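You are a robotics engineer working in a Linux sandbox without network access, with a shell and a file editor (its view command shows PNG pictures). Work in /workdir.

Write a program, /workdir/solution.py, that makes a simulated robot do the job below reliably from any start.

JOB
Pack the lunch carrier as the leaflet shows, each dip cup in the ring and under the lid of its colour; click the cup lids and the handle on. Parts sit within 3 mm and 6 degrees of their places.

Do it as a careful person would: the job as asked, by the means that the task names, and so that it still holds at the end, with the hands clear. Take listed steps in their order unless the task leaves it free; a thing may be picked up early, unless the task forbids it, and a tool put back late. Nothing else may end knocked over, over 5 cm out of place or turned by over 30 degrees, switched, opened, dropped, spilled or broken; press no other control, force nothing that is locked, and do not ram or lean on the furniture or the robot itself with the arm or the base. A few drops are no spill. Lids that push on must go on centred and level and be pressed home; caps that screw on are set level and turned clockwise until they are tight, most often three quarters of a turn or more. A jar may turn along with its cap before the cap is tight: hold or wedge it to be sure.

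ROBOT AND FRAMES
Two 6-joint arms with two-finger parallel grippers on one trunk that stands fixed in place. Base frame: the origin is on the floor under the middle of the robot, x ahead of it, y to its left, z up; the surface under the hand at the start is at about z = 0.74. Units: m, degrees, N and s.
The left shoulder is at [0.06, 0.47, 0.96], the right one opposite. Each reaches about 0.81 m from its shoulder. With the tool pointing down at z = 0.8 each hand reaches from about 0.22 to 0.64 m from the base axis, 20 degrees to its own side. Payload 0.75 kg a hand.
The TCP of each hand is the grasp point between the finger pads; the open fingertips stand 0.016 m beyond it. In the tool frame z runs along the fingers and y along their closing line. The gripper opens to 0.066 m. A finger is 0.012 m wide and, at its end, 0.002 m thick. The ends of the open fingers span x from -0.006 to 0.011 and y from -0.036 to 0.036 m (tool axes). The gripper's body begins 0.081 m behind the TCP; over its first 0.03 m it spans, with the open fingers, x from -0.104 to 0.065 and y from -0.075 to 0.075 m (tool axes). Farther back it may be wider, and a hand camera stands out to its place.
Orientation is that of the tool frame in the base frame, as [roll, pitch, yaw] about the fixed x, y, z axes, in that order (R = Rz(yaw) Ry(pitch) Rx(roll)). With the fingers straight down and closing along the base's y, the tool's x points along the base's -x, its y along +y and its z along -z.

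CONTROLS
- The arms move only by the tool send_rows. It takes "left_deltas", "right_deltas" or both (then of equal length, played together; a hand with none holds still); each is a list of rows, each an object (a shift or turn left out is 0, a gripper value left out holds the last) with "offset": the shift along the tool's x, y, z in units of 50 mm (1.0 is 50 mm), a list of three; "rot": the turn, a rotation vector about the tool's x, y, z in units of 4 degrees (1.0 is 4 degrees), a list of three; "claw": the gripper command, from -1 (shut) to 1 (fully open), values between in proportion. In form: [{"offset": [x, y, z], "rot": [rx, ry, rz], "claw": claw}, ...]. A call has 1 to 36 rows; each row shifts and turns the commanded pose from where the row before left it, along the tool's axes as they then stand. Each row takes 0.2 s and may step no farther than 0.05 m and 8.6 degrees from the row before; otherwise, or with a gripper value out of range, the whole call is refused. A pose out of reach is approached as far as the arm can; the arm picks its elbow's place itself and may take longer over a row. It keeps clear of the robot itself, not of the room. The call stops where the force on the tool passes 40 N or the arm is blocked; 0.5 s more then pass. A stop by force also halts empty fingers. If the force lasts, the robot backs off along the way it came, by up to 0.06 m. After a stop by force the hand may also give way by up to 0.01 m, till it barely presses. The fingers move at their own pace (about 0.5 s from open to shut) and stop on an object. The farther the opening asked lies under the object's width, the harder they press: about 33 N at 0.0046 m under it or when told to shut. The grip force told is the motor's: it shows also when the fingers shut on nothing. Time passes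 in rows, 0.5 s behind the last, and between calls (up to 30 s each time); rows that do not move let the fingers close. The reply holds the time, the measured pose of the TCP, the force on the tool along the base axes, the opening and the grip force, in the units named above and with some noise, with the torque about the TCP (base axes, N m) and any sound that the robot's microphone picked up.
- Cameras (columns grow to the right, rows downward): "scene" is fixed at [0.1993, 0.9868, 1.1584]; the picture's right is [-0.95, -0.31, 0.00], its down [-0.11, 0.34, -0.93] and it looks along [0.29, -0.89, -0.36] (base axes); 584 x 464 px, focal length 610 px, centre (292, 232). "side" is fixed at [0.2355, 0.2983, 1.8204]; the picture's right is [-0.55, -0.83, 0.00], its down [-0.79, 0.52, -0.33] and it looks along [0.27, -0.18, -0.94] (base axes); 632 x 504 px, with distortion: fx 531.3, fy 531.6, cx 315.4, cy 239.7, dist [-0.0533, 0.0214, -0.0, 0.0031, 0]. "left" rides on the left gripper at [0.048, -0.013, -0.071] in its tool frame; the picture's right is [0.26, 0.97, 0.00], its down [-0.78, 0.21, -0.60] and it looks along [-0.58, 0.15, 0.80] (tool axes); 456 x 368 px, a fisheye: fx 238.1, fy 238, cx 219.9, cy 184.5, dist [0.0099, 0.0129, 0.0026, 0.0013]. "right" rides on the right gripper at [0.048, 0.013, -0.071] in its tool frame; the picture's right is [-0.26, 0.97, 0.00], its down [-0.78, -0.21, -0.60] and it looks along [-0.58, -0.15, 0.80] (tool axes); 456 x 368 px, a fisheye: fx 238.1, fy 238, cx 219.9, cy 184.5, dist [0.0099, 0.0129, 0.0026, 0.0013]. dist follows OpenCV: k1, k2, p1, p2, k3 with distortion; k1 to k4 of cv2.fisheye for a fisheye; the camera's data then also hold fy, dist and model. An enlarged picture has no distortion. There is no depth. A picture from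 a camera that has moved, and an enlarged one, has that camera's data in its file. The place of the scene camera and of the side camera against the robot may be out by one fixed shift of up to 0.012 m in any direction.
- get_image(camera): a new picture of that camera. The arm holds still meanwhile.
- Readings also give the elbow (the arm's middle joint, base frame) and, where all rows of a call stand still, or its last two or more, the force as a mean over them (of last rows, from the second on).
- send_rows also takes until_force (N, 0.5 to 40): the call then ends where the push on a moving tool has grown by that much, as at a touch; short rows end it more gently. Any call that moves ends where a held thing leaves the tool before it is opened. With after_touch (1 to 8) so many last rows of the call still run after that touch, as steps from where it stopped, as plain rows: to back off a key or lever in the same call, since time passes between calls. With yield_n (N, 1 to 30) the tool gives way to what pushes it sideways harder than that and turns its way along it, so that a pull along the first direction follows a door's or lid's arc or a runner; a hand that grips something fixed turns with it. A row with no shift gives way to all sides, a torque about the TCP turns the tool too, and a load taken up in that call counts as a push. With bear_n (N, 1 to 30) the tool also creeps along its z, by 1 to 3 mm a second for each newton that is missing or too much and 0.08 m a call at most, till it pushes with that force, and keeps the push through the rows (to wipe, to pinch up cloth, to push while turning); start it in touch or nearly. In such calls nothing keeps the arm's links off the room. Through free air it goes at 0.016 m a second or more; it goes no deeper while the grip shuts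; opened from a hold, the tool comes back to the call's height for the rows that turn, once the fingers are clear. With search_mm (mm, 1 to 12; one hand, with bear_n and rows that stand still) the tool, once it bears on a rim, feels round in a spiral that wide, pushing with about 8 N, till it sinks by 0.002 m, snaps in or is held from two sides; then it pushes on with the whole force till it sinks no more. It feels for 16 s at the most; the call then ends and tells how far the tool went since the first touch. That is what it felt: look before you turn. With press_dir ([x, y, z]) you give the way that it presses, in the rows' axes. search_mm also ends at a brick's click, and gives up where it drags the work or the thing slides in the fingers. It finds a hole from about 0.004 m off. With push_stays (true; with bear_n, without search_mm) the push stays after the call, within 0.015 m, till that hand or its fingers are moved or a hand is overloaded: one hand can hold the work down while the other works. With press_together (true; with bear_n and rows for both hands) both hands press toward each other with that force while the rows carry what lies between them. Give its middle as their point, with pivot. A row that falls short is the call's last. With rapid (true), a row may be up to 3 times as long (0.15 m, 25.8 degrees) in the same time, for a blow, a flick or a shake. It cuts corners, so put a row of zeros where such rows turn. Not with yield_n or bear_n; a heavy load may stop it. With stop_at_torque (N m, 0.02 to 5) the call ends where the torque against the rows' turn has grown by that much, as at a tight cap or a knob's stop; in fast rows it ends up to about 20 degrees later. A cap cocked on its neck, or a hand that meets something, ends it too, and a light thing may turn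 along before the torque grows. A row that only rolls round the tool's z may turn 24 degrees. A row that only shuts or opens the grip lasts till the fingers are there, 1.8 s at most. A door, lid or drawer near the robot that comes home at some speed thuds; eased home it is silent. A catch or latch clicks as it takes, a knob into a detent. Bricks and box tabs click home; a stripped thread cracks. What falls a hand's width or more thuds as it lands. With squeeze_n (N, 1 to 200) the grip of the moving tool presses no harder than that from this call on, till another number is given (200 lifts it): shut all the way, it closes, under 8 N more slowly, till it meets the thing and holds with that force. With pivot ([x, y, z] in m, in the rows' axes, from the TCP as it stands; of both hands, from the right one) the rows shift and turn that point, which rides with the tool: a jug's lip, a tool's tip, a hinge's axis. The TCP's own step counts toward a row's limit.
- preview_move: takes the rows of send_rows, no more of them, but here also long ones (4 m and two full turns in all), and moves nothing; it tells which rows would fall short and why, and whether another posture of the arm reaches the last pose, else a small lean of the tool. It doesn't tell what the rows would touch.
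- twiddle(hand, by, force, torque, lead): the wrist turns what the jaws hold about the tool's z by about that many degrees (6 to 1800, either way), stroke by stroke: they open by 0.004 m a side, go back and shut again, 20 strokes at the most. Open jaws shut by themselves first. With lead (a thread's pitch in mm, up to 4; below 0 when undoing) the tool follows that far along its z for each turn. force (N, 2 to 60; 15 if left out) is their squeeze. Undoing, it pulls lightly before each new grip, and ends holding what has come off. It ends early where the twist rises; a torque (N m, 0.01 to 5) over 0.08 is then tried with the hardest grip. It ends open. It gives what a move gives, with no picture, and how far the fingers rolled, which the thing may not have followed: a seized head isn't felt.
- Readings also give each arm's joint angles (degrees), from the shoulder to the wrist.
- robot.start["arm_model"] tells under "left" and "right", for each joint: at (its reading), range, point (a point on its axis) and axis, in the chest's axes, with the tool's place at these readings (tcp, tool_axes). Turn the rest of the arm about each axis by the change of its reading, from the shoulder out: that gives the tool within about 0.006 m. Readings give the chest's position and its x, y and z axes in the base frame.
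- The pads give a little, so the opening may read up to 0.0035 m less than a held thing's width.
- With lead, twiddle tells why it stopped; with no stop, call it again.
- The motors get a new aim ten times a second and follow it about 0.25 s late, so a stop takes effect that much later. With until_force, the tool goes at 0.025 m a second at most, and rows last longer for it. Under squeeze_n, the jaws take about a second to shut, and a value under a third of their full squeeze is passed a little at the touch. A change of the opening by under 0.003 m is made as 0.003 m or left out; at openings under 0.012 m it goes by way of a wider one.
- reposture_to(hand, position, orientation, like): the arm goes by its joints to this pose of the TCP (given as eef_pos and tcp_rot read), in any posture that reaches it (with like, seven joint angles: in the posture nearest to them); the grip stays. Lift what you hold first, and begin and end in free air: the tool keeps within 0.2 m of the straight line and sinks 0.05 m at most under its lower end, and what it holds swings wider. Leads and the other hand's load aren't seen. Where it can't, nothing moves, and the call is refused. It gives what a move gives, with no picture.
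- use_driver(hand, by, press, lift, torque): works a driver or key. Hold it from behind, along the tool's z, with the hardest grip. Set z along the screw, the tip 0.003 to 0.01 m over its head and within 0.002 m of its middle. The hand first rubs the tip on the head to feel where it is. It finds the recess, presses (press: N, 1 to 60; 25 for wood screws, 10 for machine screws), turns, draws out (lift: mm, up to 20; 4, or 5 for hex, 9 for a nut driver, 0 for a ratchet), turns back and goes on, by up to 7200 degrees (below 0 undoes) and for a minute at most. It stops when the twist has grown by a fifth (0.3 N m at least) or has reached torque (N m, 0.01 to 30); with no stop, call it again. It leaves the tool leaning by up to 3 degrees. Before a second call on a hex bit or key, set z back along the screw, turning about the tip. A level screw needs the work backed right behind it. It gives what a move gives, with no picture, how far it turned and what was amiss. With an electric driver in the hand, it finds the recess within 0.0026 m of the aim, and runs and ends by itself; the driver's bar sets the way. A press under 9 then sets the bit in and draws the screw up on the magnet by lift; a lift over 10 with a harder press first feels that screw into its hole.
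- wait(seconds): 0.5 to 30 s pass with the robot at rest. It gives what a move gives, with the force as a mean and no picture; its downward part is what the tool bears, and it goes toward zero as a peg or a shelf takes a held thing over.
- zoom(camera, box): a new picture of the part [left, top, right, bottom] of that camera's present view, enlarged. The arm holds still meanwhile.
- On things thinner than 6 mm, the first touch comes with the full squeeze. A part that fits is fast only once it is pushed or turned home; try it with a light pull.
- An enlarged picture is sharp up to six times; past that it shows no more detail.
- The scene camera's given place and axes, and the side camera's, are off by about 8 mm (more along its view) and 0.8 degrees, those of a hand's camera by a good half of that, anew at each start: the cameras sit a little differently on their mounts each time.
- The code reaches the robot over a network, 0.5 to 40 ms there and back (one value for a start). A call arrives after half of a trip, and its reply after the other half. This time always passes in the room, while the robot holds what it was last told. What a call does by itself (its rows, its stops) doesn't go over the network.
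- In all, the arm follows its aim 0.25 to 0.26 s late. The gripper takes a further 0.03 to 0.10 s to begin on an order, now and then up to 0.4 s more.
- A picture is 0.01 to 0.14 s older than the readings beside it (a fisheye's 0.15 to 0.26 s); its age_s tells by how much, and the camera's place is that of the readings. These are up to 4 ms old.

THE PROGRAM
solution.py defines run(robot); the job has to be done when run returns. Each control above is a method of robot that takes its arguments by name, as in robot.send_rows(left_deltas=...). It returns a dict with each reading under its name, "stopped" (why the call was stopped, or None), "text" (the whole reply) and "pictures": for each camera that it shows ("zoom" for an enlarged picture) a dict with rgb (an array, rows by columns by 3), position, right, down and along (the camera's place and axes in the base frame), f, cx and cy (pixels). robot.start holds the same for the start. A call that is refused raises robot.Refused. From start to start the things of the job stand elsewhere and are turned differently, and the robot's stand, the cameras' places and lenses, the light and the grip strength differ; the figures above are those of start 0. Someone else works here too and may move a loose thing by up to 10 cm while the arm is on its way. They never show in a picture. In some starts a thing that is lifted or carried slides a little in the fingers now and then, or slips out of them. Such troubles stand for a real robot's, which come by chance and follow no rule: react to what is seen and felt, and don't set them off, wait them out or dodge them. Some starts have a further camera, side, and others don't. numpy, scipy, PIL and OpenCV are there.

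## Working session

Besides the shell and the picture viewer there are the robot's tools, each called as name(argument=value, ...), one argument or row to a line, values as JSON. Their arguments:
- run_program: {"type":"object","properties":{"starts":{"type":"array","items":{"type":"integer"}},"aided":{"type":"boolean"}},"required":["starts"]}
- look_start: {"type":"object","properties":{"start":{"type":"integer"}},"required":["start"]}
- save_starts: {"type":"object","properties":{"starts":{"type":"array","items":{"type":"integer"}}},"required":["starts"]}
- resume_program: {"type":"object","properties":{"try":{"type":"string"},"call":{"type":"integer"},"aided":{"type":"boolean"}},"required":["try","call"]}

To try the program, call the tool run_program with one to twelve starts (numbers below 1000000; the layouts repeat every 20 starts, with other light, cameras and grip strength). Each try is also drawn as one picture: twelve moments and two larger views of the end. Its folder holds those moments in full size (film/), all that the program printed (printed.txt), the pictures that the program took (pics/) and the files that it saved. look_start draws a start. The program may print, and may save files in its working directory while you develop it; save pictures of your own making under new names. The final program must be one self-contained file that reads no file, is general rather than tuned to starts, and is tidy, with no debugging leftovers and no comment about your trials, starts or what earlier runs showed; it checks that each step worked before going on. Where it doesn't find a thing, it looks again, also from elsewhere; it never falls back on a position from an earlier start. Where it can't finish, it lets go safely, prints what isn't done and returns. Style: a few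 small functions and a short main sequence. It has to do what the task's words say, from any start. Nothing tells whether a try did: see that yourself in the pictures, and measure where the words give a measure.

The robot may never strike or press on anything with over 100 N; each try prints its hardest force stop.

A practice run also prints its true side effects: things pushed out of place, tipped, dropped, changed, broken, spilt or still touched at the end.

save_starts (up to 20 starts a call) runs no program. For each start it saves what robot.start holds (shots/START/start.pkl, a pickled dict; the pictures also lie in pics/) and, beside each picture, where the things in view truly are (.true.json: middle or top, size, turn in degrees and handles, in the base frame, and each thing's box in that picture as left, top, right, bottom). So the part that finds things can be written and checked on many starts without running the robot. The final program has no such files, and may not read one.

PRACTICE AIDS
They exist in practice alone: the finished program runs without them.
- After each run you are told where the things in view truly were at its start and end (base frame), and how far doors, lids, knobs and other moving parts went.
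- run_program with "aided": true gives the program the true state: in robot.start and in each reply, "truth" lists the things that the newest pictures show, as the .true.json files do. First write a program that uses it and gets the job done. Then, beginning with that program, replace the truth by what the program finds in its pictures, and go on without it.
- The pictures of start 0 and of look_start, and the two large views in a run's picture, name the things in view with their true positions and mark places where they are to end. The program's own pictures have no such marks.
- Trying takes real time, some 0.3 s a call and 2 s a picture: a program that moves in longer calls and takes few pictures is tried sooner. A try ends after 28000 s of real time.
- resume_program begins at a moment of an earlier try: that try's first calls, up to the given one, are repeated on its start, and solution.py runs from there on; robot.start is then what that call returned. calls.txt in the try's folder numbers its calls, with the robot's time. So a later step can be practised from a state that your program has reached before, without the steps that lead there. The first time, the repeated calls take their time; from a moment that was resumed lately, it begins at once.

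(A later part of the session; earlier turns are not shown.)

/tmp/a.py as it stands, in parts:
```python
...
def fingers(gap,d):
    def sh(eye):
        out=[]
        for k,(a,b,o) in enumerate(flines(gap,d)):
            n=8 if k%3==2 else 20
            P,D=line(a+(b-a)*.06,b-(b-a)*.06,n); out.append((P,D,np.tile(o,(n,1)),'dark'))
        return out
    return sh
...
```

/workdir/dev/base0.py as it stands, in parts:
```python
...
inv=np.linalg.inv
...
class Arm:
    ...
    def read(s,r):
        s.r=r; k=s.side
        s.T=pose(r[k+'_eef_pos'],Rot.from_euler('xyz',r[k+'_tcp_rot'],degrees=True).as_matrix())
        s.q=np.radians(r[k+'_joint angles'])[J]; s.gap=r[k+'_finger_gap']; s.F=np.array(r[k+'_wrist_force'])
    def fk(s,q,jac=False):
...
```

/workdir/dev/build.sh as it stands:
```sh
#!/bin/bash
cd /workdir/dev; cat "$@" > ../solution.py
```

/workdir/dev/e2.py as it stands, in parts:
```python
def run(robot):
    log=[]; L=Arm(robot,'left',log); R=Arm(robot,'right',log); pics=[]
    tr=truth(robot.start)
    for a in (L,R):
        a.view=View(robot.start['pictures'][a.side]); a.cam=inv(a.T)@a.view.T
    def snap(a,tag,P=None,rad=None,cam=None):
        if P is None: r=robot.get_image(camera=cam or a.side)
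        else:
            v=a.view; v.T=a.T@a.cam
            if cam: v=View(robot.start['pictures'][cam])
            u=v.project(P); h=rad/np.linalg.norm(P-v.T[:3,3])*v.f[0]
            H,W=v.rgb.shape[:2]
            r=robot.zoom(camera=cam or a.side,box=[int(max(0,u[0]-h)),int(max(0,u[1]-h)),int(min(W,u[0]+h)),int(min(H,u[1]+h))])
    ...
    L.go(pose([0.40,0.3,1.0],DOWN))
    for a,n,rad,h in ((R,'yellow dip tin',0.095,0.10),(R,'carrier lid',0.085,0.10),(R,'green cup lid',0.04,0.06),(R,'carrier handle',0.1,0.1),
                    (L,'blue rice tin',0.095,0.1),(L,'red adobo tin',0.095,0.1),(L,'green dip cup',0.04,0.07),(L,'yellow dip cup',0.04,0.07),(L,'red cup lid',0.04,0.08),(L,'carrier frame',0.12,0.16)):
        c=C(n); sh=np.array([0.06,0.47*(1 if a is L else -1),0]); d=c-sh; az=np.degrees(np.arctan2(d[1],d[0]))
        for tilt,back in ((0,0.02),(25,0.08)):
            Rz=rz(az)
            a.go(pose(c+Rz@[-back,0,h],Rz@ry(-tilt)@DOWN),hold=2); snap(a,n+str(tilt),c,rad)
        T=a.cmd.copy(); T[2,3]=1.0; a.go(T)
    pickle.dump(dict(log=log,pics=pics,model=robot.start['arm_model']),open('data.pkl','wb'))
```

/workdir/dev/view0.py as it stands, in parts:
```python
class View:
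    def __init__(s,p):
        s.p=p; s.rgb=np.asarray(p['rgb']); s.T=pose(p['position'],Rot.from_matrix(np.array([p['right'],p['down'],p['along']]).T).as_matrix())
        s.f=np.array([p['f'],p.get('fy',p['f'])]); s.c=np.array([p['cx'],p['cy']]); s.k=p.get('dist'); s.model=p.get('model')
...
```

View /tmp/m.png

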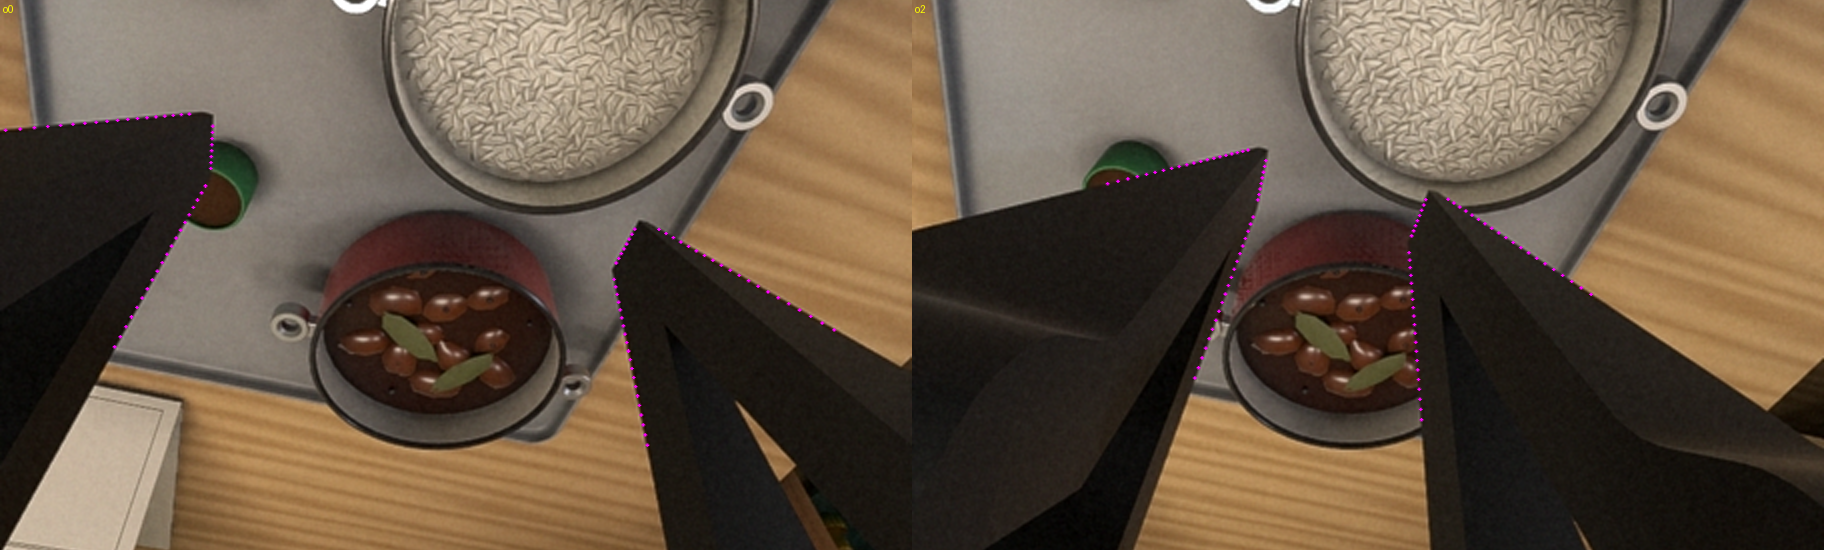

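```bash
cd /workdir/dev
cat > p1_core.py <<'E'
"""Pack the lunch carrier.

Every part is found by fitting its outline to the edges in the hand cameras' pictures. It is then
picked up, brought into line over its place while a camera watches both, lowered, and checked.
"""
from functools import partial

import cv2
import numpy as np
from numpy.linalg import inv, norm
from scipy.spatial.transform import Rotation

TABLE, TRAY = 0.74, 0.744                   # heights of the table top and of a tray's floor
POST, POST_TOP = 0.076, 0.168               # a post's distance from the frame's middle; its height
BASE, TIN_HEIGHT, RIM = 0.006, 0.05, 0.0626
TIP = np.array([0.0034, 0, 0.016])          # between the fingertips, in the tool frame
OPEN = 0.066
UP = np.array([0, 0, 1.0])
DOWN = np.diag([-1.0, 1, -1, 1])            # tool pointing down, closing along y


class Failed(Exception):
    """A step did not work."""


# ---------------------------------------------------------------- geometry

def shift(x=0.0, y=0.0, z=0.0):
    T = np.eye(4)
    T[:3, 3] = x, y, z
    return T


def turn(x=0.0, y=0.0, z=0.0):
    """The pose turned by a rotation vector in degrees."""
    T = np.eye(4)
    T[:3, :3] = cv2.Rodrigues(np.radians([x, y, z]))[0]
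    return T


def angles(T):
    """The rotation vector of a pose, in degrees."""
    return Rotation.from_matrix(T[:3, :3]).as_rotvec(degrees=True)


def turn_about(point, vector):
    return shift(*point) @ turn(*vector) @ shift(*-np.asarray(point))


def apply(T, points):
    return np.asarray(points) @ T[:3, :3].T + T[:3, 3]


def unit(v):
    return v / (norm(v, axis=-1, keepdims=True) + 1e-12)


def heading(v):
    return np.degrees(np.arctan2(v[1], v[0]))


def wrap(angle, period=360):
    return (angle + period / 2) % period - period / 2


def lean(T):
    """The rotation vector, in degrees, that would stand a pose upright."""
    return np.degrees(np.cross(T[:3, 2], UP))


# ---------------------------------------------------------------- outlines
# An outline takes the eye's place in the part's frame and gives the edges seen from there, as
# pieces (points, directions along the edge, directions out of the part, kind of contrast).

def circle(radius, z, count, x=0.0):
    a = (np.arange(count) + 0.5) * 2 * np.pi / count
    out = np.c_[np.cos(a), np.sin(a), 0 * a]
    return out * radius + [x, 0, z], np.cross(UP, out), out


def segment(a, b, count, out):
    a, b = np.array(a, float), np.array(b, float)
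    points = a + np.outer((np.arange(count) + 1) / (count + 1), b - a)
    return points, np.tile(unit(b - a), (count, 1)), np.tile(out, (count, 1))


def tube(points, along, radius, eye, kind):
    out = unit(np.cross(along, points - eye))
    return [(points + s * radius * out, along, s * out, kind) for s in (-1, 1)]


def cylinder(a, b, radius, eye, kind, count, ends=(0, 1), inner=False):
    """A cylinder's silhouette; with inner, also the edge between its side and its visible end."""
    a, b = np.array(a, float), np.array(b, float)
    axis = unit(b - a)
    side = eye - a - (eye - a) @ axis * axis
    front, across, limb = unit(side), np.cross(axis, unit(side)), radius / max(radius, norm(side))
    pieces = []
    for s in (-1, 1) if limb < 0.8 else ():
        out = front * limb + s * across * np.sqrt(1 - limb ** 2)
        steps = max(2, int(count * norm(b - a) / (2 * np.pi * max(radius, 0.008))))
        pieces.append((*segment(a + radius * out, b + radius * out, steps, out), kind))
    ring = circle(1, 0, count)[0]
    out, facing = ring[:, :2] @ [front, across], ring[:, 0] > limb
    for middle, up in [((a, -axis), (b, axis))[i] for i in ends]:
        capped = (eye - middle) @ up > 0
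        for seen, contrast in (facing != capped, kind), (facing & capped & inner, 'any'):
            pieces.append((middle + radius * out[seen], np.cross(axis, out[seen]), out[seen] + up, contrast))
    return pieces


def only(pieces, test):
    masks = [test(piece[0]) for piece in pieces]
    return [(p[m], along[m], out[m], kind) for (p, along, out, kind), m in zip(pieces, masks)]


def clear_of(eye, radius, low, high, solid=True):
    """A test for points not hidden from the eye by an upright cylinder, or by its wall alone."""
    def test(points):
        ray = points[:, None] + unit(eye - points)[:, None] * np.linspace(0.001, 0.16, 80)[:, None]
        r = np.hypot(ray[..., 0], ray[..., 1])
        return ~((r < radius) & (solid | (r > radius - 0.005)) & (ray[..., 2] > low) & (ray[..., 2] < high)).any(1)
    return test


def placed(outline, T, eye):
    """An outline as seen in another frame, in which its part has the pose T."""
    R = T[:3, :3].T
    return [(apply(T, p), along @ R, out @ R, kind) for p, along, out, kind in outline(apply(inv(T), eye))]


def finger_edges(gap, side, back=0.03):
    """A finger's outer and inner edge, each from its tip to so far back."""
    tips = np.array([[0.0083, 0.0019, 0.016], [-0.0015, 0, 0.016]])
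    slopes = np.array([[0.204, 0.436, -1], [-0.347, 0.097, -1]])
    return (np.stack([tips, tips + back * slopes], 1) + [0, gap / 2, 0]) * [1, side, 1]


def fingers_outline(eye):
    pieces = []
    for s in -1, 1:
        outer, inner = finger_edges(OPEN, s)
        pieces += [(*segment(*outer, 20, (1, 0.3 * s, 0)), 'dark'), (*segment(*inner, 20, (-1, -s, 0)), 'dark'),
                   (*segment(outer[0] - [0, 0.0019 * s, 0], inner[0], 8, (0, -s, 1)), 'dark')]
    return pieces


def tray_outline(eye):
    corners = [(-0.17, -0.155), (0.17, -0.155), (0.17, 0.155), (-0.17, 0.155)]
    return [(*segment((*a, 0.013), (*b, 0.013), 24, (*np.add(a, b), 0)), 'pale')
            for a, b in zip(corners, corners[1:] + corners[:1])]


def posts_outline(eye):
    pieces = []
    for x in -POST, POST:
        pieces += cylinder((x, 0, BASE), (x, 0, POST_TOP - 0.002), 0.003, eye, 'any', 14, ends=())
        pieces.append((*circle(0.0015, POST_TOP, 8, x), 'any'))
    return pieces


def frame_outline(eye):
    pieces = only([(*circle(0.0655, BASE, 90), 'any')], lambda p: abs(p[:, 1]) > 0.012)
    for s in -1, 1:
        corners = np.array([(0.066, -0.01, BASE), (0.085, -0.01, BASE), (0.085, 0.01, BASE), (0.066, 0.01, BASE)])
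        corners[:, 0] *= s
        pieces += [(*segment(a, b, 6, np.cross(b - a, UP)), 'any') for a, b in zip(corners, corners[1:])]
    return pieces + posts_outline(eye)


def rim_outline(eye):
    return tube(*circle(RIM, 0.0486, 100)[:2], 0.0015, eye, 'dark')


def tin_outline(colour, eye):
    ears = []
    for x in -POST, POST:
        ears += cylinder((x, 0, 0.0334), (x, 0, 0.0424), 0.00925, eye, 'any', 24, inner=True)
        ears.append((*circle(0.006, 0.0424, 16, x), 'any'))
    wall = cylinder((0, 0, 0.0045), (0, 0, 0.046), 0.0636, eye, colour, 60, ends=(0,))
    return rim_outline(eye) + only(ears, clear_of(eye, 0.064, 0, TIN_HEIGHT)) + wall


def ring_outline(colour, eye):
    points, along, out = circle(0.0184, 0.008, 48)
    hole = only([(points, along, -out, colour)], lambda p: (eye - p)[:, :2] @ eye[:2] * 0 + p[:, :2] @ eye[:2] > 0)
    return cylinder((0, 0, 0), (0, 0, 0.008), 0.021, eye, colour, 48) + hole


def cup_outline(colour, eye):
    return cylinder((0, 0, 0.0005), (0, 0, 0.0263), 0.017, eye, colour, 60)


def cap_outline(colour, eye):
    return cylinder((0, 0, 0), (0, 0, 0.011), 0.0194, eye, colour, 60, inner=True)


def lid_outline(eye):
    return [(*circle(0.0635, 0.0065, 100), 'blue')] + cylinder((0, 0, 0.0215), (0, 0, 0.0298), 0.012, eye, 'dark', 30)


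def handle_outline(eye):
    pieces = cylinder((-0.034, 0, 0.053), (0.034, 0, 0.053), 0.0089, eye, 'red', 36)
    bend = np.linspace(0, np.pi / 2, 7)
    wire = np.r_[np.linspace((0.038, 0, 0.053), (0.057, 0, 0.053), 6),
                 np.c_[0.0605 + 0.0155 * np.sin(bend), 0 * bend, 0.0375 + 0.0155 * np.cos(bend)],
                 np.linspace((POST, 0, 0.034), (POST, 0, 0.026), 3)]
    for s in -1, 1:
        points = wire * [s, 1, 1]
        pieces += tube(points, unit(np.gradient(points, axis=0)), 0.0025, eye, 'any')
        pieces += cylinder((s * POST, 0, 0), (s * POST, 0, 0.0213), 0.0088, eye, 'any', 24, inner=True)
    return pieces


# ---------------------------------------------------------------- pictures

CONTRASTS = {'red': (2, -2, 0), 'green': (-2, 2, 0), 'yellow': (1, 1, -2), 'blue': (-2, 0, 2), 'pale': (-2, 0, 2)}


class View:
    """A picture with its camera's pose, to which outlines are fitted."""

    def __init__(self, picture, pose):
        self.picture, self.pose = picture, pose
        self.colour = np.log(cv2.GaussianBlur(np.float32(picture['rgb']), (0, 0), 0.8) + 30)
        self.free = np.ones(self.colour.shape[:2], np.uint8)
        self.layers = {'any': self.colour, 'dark': -1.7 * self.colour.max(2, keepdims=True)}
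        self.layers.update({kind: self.colour @ np.float32(mix)[:, None] for kind, mix in CONTRASTS.items()})

    def project(self, points):
        p, local = self.picture, (np.asarray(points) - self.pose[:3, 3]) @ self.pose[:3, :3]
        scale = 1 / np.maximum(local[..., 2], 1e-3)
        if p.get('model') == 'fisheye':
            r = np.hypot(local[..., 0], local[..., 1]) + 1e-12
            angle = np.arctan2(r, local[..., 2])
            scale = angle * np.polyval([*p['dist'][::-1], 1], angle ** 2) / r
        return local[..., :2] * scale[..., None] * [p['f'], p.get('fy', p['f'])] + [p['cx'] - 0.5, p['cy'] - 0.5]

    def hide(self, points):
        """Leave out the part of the picture that these points span."""
        hull = cv2.convexHull(np.int32(np.clip(self.project(points), -9000, 9000)))
        cv2.fillConvexPoly(self.free, hull, 0)
        cv2.polylines(self.free, [hull], True, 0, 7)

    @staticmethod
    def sample(image, pixels):
        """An image at an array (rows, columns, 2) of pixels, always with an axis for channels."""
        pixels = np.float32(np.clip(pixels, -9000, 9000))
        mode = cv2.BORDER_CONSTANT if image.dtype == np.uint8 else cv2.BORDER_REPLICATE
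        return cv2.remap(image, pixels, None, cv2.INTER_LINEAR, borderMode=mode).reshape(*pixels.shape[:2], -1)

    def trace(self, outline, T):
        """For each kind of contrast: the outline's points, their pixels and their outward normals."""
        pieces = placed(outline, T, self.pose[:3, 3])
        for kind in dict.fromkeys(piece[3] for piece in pieces if len(piece[0])):
            points, along, out = (np.concatenate([p[i] for p in pieces if p[3] == kind]) for i in range(3))
            pixels = self.project(points)
            normals = unit(self.project(points + 1e-4 * along) - pixels)[:, ::-1] * [1, -1]
            normals *= np.sign(((self.project(points + 1e-4 * unit(out)) - pixels) * normals).sum(1))[:, None]
            yield kind, points, pixels, normals

    def edges(self, kind, pixels, normals, reach):
        """Along each normal: where edges lie, how clear they are, and whether the point is in view."""
        steps = np.arange(-reach, reach + 1.0)
        line = pixels[:, None] + normals[:, None] * steps[:, None]
        a, b, c = (self.sample(self.layers[kind], line + k * normals[:, None, ::-1] * [1, -1]) for k in (-1.5, 0, 1.5))
        slope = np.gradient(a + b + c, axis=1) / 3
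        slope = norm(slope, axis=2) if kind == 'any' else -slope[..., 0]
        before, here, after = slope[:, :-2], slope[:, 1:-1], slope[:, 2:]
        free = self.sample(self.free, line)[..., 0] > 0
        skew = 0.8 * norm(c - a, axis=2)[:, 1:-1]
        weight = (here > np.maximum(before, 0)) * (here >= after) * here ** 2 / (here ** 2 + 0.05 ** 2 + skew ** 2)
        offset = steps[1:-1] + np.clip(0.5 * (before - after) / np.minimum(before - 2 * here + after, -1e-9), -0.5, 0.5)
        return offset, weight * free[:, 1:-1], free[:, reach]

    def search(self, outline, poses, span):
        """Of these poses, each moved across the view by up to span, the one that lies best on edges."""
        middle = poses[0][:3, 3]
        across = np.linalg.svd([middle - self.pose[:3, 3]])[2][1:]
        pixel = 1e-3 / norm(self.project(middle + 1e-3 * across) - self.project(middle), axis=1).mean()
        blur = max(1.2, span / pixel / 16)
        steps = np.arange(-span, span, 1.3 * blur * pixel)
        moves = np.stack(np.meshgrid(steps, steps), -1).reshape(-1, 2) @ across
        slides, slopes, best = self.project(middle + moves) - self.project(middle), {}, (-1, poses[0])
        for T in poses:
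            score, count = 0, 0
            for kind, _, pixels, normals in self.trace(outline, T):
                if kind not in slopes:
                    soft = cv2.GaussianBlur(self.layers[kind], (0, 0), blur)
                    slopes[kind] = [cv2.Sobel(soft, cv2.CV_32F, *d, scale=blur / 8) for d in ((1, 0), (0, 1))]
                at = pixels + slides[:, None]
                gx, gy = (self.sample(g, at) for g in slopes[kind])
                slope = gx * normals[:, :1] + gy * normals[:, 1:]
                slope = (slope ** 2).sum(2) if kind == 'any' else np.minimum(slope[..., 0], 0) ** 2
                skew = ((gx * normals[:, 1:] - gy * normals[:, :1]) ** 2).sum(2)
                free = self.sample(self.free, at)[..., 0] > 0
                score = score + np.where(free, slope / (slope + 0.04 ** 2 + 6 * skew), 0.3).sum(1)
                count += len(pixels)
            if score.max() / count > best[0]:
                best = score.max() / count, shift(*moves[score.argmax()]) @ T
        return best[1], blur

    def fit(self, outline, T, blur, slack):
        """Draw the outline on to the nearest edges, ever more finely.

        slack: how far the pose may be out (m along the axes, degrees about them).
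        Gives the pose, the share of the outline in view that lies on edges, and the covariance.
        """
        first, prior = T, 1 / np.r_[slack[:3], np.radians(slack[3:])] ** 2
        for width in [*np.geomspace(2 * blur, 0.7, 9), 0.7]:
            traced = list(self.trace(outline, T))
            points, pixels, normals = (np.concatenate([t[i] for t in traced]) for i in (1, 2, 3))
            found = [self.edges(kind, px, n, int(3 * width + 3)) for kind, _, px, n in traced]
            offset, weight, seen = map(np.concatenate, zip(*found))
            G = np.stack([((self.project(points + 1e-5 * e) - pixels) * normals).sum(1) / 1e-5 for e in np.eye(3)], 1)
            J, step = np.c_[G, np.cross(points - T[:3, 3], G)], np.zeros(6)
            gone = np.r_[T[:3, 3] - first[:3, 3], np.radians(angles(T @ inv(first)))]
            for _ in range(4):
                pull = weight * np.exp(-0.5 * ((offset - (J @ step)[:, None]) / width) ** 2)
                match = pull.sum(1) / (pull.sum(1) + 0.15)
                target = (pull * offset).sum(1) / (pull.sum(1) + 1e-12)
                weighted = J.T * match / (2 * width) ** 2
                covariance = inv(weighted @ J + np.diag(prior))
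                step = covariance @ (weighted @ target - prior * gone)
            T = shift(*step[:3]) @ turn_about(T[:3, 3], np.degrees(step[3:])) @ T
        return T, (match * seen).sum() / max(seen.sum(), 0.4 * len(seen)), covariance

    def locate(self, outline, poses, span, tilt=4.0):
        T, blur = self.search(outline, poses, span)
        return self.fit(outline, T, blur + 0.5, (0.015, 0.015, 0.015, tilt, tilt, 5))


# ---------------------------------------------------------------- arms

UPPER, FORE, HAND = 0.3058, 0.3, 0.2
WRIST_TO_TOOL = turn(y=-90) @ DOWN


def camera_pose(picture):
    T = shift(*picture['position'])
    T[:3, :3] = Rotation.from_matrix(np.transpose([picture[k] for k in ('right', 'down', 'along')])).as_matrix()
    return T


class Arm:
    """One arm. It learns how its tool truly leans and how far each joint trails its command."""

    def __init__(self, robot, side):
        self.robot, self.side = robot, side
        self.shoulder = np.array(robot.start['arm_model'][side]['point'][1]) + robot.start['chest position']
        self.take(robot.start)
        self.command = self.read.copy()
        self.wide = View(robot.start['pictures'][side], np.eye(4))
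        self.camera = self.told_camera = inv(self.read) @ camera_pose(self.wide.picture)
        self.offsets, self.doubt = np.zeros(7), np.diag([2, 2, 2, 1.5, 2, 0.5, 0.5]) ** 2
        self.trail = np.array([[-0.2, -0.6, -0.75, -0.3, -0.25, -0.4], [0.3, 1.45, 0.25, 0.3, 0.55, 0.5]])
        self.held = None

    def take(self, reply):
        self.read = shift(*reply[self.side + '_eef_pos'])
        self.read[:3, :3] = Rotation.from_euler('xyz', reply[self.side + '_tcp_rot'], degrees=True).as_matrix()
        self.gap, self.force = reply[self.side + '_finger_gap'], np.array(reply[self.side + '_wrist_force'])
        self.reply = reply

    def wrist(self, T):
        return T[:3, 3] - HAND * T[:3, 2] - self.shoulder

    def joints(self, T):
        """The joint angles for a pose, in degrees: waist, shoulder, elbow and the wrist's three."""
        w = self.wrist(T)
        d = np.clip(norm(w), 0.05, UPPER + FORE - 1e-6)
        lift = np.degrees(np.arcsin(w[2] / norm(w)) + np.arccos((UPPER ** 2 + d ** 2 - FORE ** 2) / (2 * UPPER * d)))
        bend = np.degrees(np.arccos((d ** 2 - UPPER ** 2 - FORE ** 2) / (2 * UPPER * FORE)))
        M = inv(turn(z=heading(w)) @ turn(y=bend - lift)) @ T @ inv(WRIST_TO_TOOL)
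        pitch = np.degrees(np.arccos(np.clip(M[0, 0], -1, 1)))
        return np.array([heading(w), lift, bend, heading((-M[2, 0], M[1, 0])), pitch, heading((M[0, 2], M[0, 1]))])

    def forward(self, q):
        return (shift(*self.shoulder) @ turn(z=q[0]) @ turn(y=-q[1]) @ shift(UPPER) @ turn(y=q[2]) @ shift(FORE)
                @ turn(x=q[3]) @ turn(y=q[4]) @ shift(HAND) @ turn(x=q[5]) @ WRIST_TO_TOOL)

    def reaches(self, T, stretch=0.594):
        T = self.as_read(T)
        q = self.joints(T)
        return 0.2 < norm(self.wrist(T)) < stretch and abs(q[3]) < 150 and 15 < q[4] < 120 and abs(q[5]) < 165

    def error_axes(self, T):
        """The axes about which the offsets of the joints and of the camera's mount turn the tool."""
        q = self.joints(T)
        forearm = turn(z=q[0]) @ turn(y=q[2] - q[1])
        return np.c_[UP, forearm[:3, 1], forearm[:3, 0], (forearm @ turn(x=q[3]))[:3, 1], T[:3, 2], T[:3, :2]]

    def as_read(self, T):
        return turn_about(T[:3, 3], -self.error_axes(T) @ self.offsets) @ T

    @property
    def pose(self):
        """Where the tool is thought to be."""
        return turn_about(self.read[:3, 3], self.error_axes(self.read) @ self.offsets) @ self.read

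    def learn(self, rows, misses, noise):
        """Improve the offsets from measurements: rows @ (change of the offsets) = misses."""
        self.doubt = self.doubt + 0.15 ** 2 * np.eye(7)
        gain = self.doubt @ rows.T @ inv(rows @ self.doubt @ rows.T + noise)
        self.offsets = self.offsets + gain @ misses
        self.doubt = self.doubt - gain @ rows @ self.doubt

    def send(self, poses, **options):
        """Command a series of poses. Gives the reason if the arm was stopped."""
        for first in range(0, len(poses), 36):
            rows = []
            for T in poses[first:first + 36]:
                step, self.command = inv(self.command) @ T, T
                rows.append({'offset': (step[:3, 3] / 0.05).tolist(), 'rot': (angles(step) / 4).tolist()})
            self.take(self.robot.send_rows(**{self.side + '_deltas': rows}, **options))
            if self.reply['stopped']:
                self.command = self.read.copy()
                return self.reply['stopped']
        return None

    def move(self, T, stride=0.04, spin=None):
        """Go straight to a pose, each joint commanded as far beyond it as it will trail.

        spin: the turn about the vertical on the way, where the shorter one won't do.
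        """
        goal, start = self.as_read(T), self.read
        if spin is None:
            spin = angles(goal @ inv(start))[2]
        way, rest = goal[:3, 3] - start[:3, 3], angles(inv(turn(z=spin) @ start) @ goal)
        count = int(1.3 * max(norm(way) / stride, (abs(spin) + norm(rest)) / 7) + 1)
        share = np.linspace(0, 1, count + 1)[1:]
        before, poses, side = self.joints(start), [], np.full(6, 0.5)
        for s in share - 0.3 * np.sin(2 * np.pi * share) / (2 * np.pi):
            q = self.joints(shift(*s * way) @ turn_about(start[:3, 3], s * spin * UP) @ start @ turn(*s * rest))
            change, before = wrap(q - before), q
            side = np.where(abs(change) > 0.04, change > 0, side)
            aim = q + self.trail[0] + side * (self.trail[1] - self.trail[0])
            poses.append(self.forward(aim))
        stopped = self.send(self.subdivide(poses) + [poses[-1]])
        if not stopped:
            missed = np.clip(wrap(before - self.joints(self.read)), -0.5, 0.5)
            self.trail += missed * np.where([side == 0, side == 1], 0.8, 0.4)
        return stopped

    def subdivide(self, poses):
        """The poses, with more between them where a step would be too long for one row."""
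        last, fine = self.command, []
        for T in poses:
            step = inv(last) @ T
            count = int(max(norm(step[:3, 3]) / 0.048, norm(angles(step)) / 8.4)) + 1
            fine += [last @ shift(*step[:3, 3] * k / count) @ turn(*angles(step) * k / count) for k in range(1, count)]
            fine.append(T)
            last = T
        return fine

    def settle(self, T, within=0.001, tries=5):
        for _ in range(tries):
            miss = inv(T) @ self.pose
            if norm(miss[:3, 3]) < within and norm(angles(miss)) < 0.6:
                break
            self.move(T)

    def grip(self, gap, **options):
        claw = float(np.clip(2 * gap / OPEN - 1, -1, 1))
        self.take(self.robot.send_rows(**{self.side + '_deltas': [{'claw': claw}]}, **options))

    def look(self, points=None, masked=True):
        """A picture by the hand's camera: the whole one, or enlarged about these points."""
        if points is None:
            picture = self.robot.get_image(camera=self.side)['pictures'][self.side]
        else:
            pixels = self.wide.project(apply(inv(self.pose @ self.camera), points))
            size = self.wide.free.shape[::-1]
            low = np.clip(pixels.min(0), 0, np.subtract(size, 80))
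            high = np.clip(pixels.max(0), low + 80, size)
            picture = self.robot.zoom(camera=self.side, box=[int(k) for k in (*low, *high)])['pictures']['zoom']
        self.read = camera_pose(picture) @ inv(self.told_camera)
        view = View(picture, self.pose @ self.camera)
        for s in (-1, 1) if masked else ():
            edges = np.concatenate([finger_edges(self.gap, s, back) for back in (0.02, 0.04, 0.07)]).reshape(-1, 3)
            view.hide(apply(self.pose, np.r_[edges, [[-0.03, s * (self.gap / 2 + 0.035), -0.05]]]))
        return view

    def find_fingers(self):
        """Correct the camera's place on the hand by where it sees the open fingers."""
        view = self.look(apply(self.pose, [[0.02, -0.06, -0.014], [-0.03, 0.06, -0.014], [0.025, 0, 0.016]]), False)
        view.pose = self.told_camera
        towards = unit(TIP - self.told_camera[:3, 3])
        guess, blur = view.search(fingers_outline, [shift(*d * towards) for d in np.arange(-0.012, 0.013, 0.002)], 0.012)
        T, quality, _ = view.fit(fingers_outline, guess, blur, (0.01, 0.01, 0.01, 0.3, 0.3, 0.3))
        if quality > 0.65:
            self.camera = inv(T) @ self.told_camera
        return quality > 0.65
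E
cat > e3.py <<'E'
import pickle
def run(robot):
    np.set_printoptions(precision=2,suppress=True,linewidth=200)
    L,R=Arm(robot,'left'),Arm(robot,'right'); pics=[]
    for a,s in((L,1),(R,-1)):
        print(a.side,a.joints(a.read),(a.forward(a.joints(a.read))-a.read).round(5).any())
        a.move(shift(0.36,s*0.3,1.05)@DOWN)
    for a,s in((L,1),(R,-1)):
        for x,y,z,tilt in((0.36,0.42,1.05,0),(0.36,0.15,1.05,0),(0.52,0.30,1.05,0)):
            a.move(shift(x,s*y if s>0 else -(y-0.12 if y>.2 else 0.1),z)@DOWN); a.send([a.command])
            v=a.look(); pics.append(dict(side=a.side,pic=v.picture,read=a.read.copy(),told=a.told_camera))
            if y==0.42: print(a.find_fingers(), (a.camera@inv(a.told_camera))[:3,3]*1e3, a.camera[:3,3]*1e3)
            pics[-1]['cam']=a.camera
        a.move(shift(0.36,s*0.35,1.05)@DOWN)
    pickle.dump(pics,open('data.pkl','wb'))
    if abs(robot.start['left_eef_pos'][0]*1e4)%3<1.1:
      rng=np.random.default_rng(1)
      for k in range(4):
        T=shift(0.36+rng.uniform(0,.06),0.08+rng.uniform(0,.1),1.0)@turn(z=rng.uniform(-90,90))@DOWN
        for d in [(0,0,0),(0,0,0),(0,0,0),(0,0,0),(.002,0,-.004),(0,0,0),(0,-.002,-.004),(0,0,-.004),(-.001,0,-.004),(0,0,-.004),(0,0,-.004)]:
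            T=shift(*d)@T; L.move(T); print(np.array(d)*1e3,(L.pose[:3,3]-T[:3,3])*1e3,angles(L.pose@inv(T)),L.trail.ravel())
E
./build.sh p1_core.py e3.py
```

```text
(no output)
```

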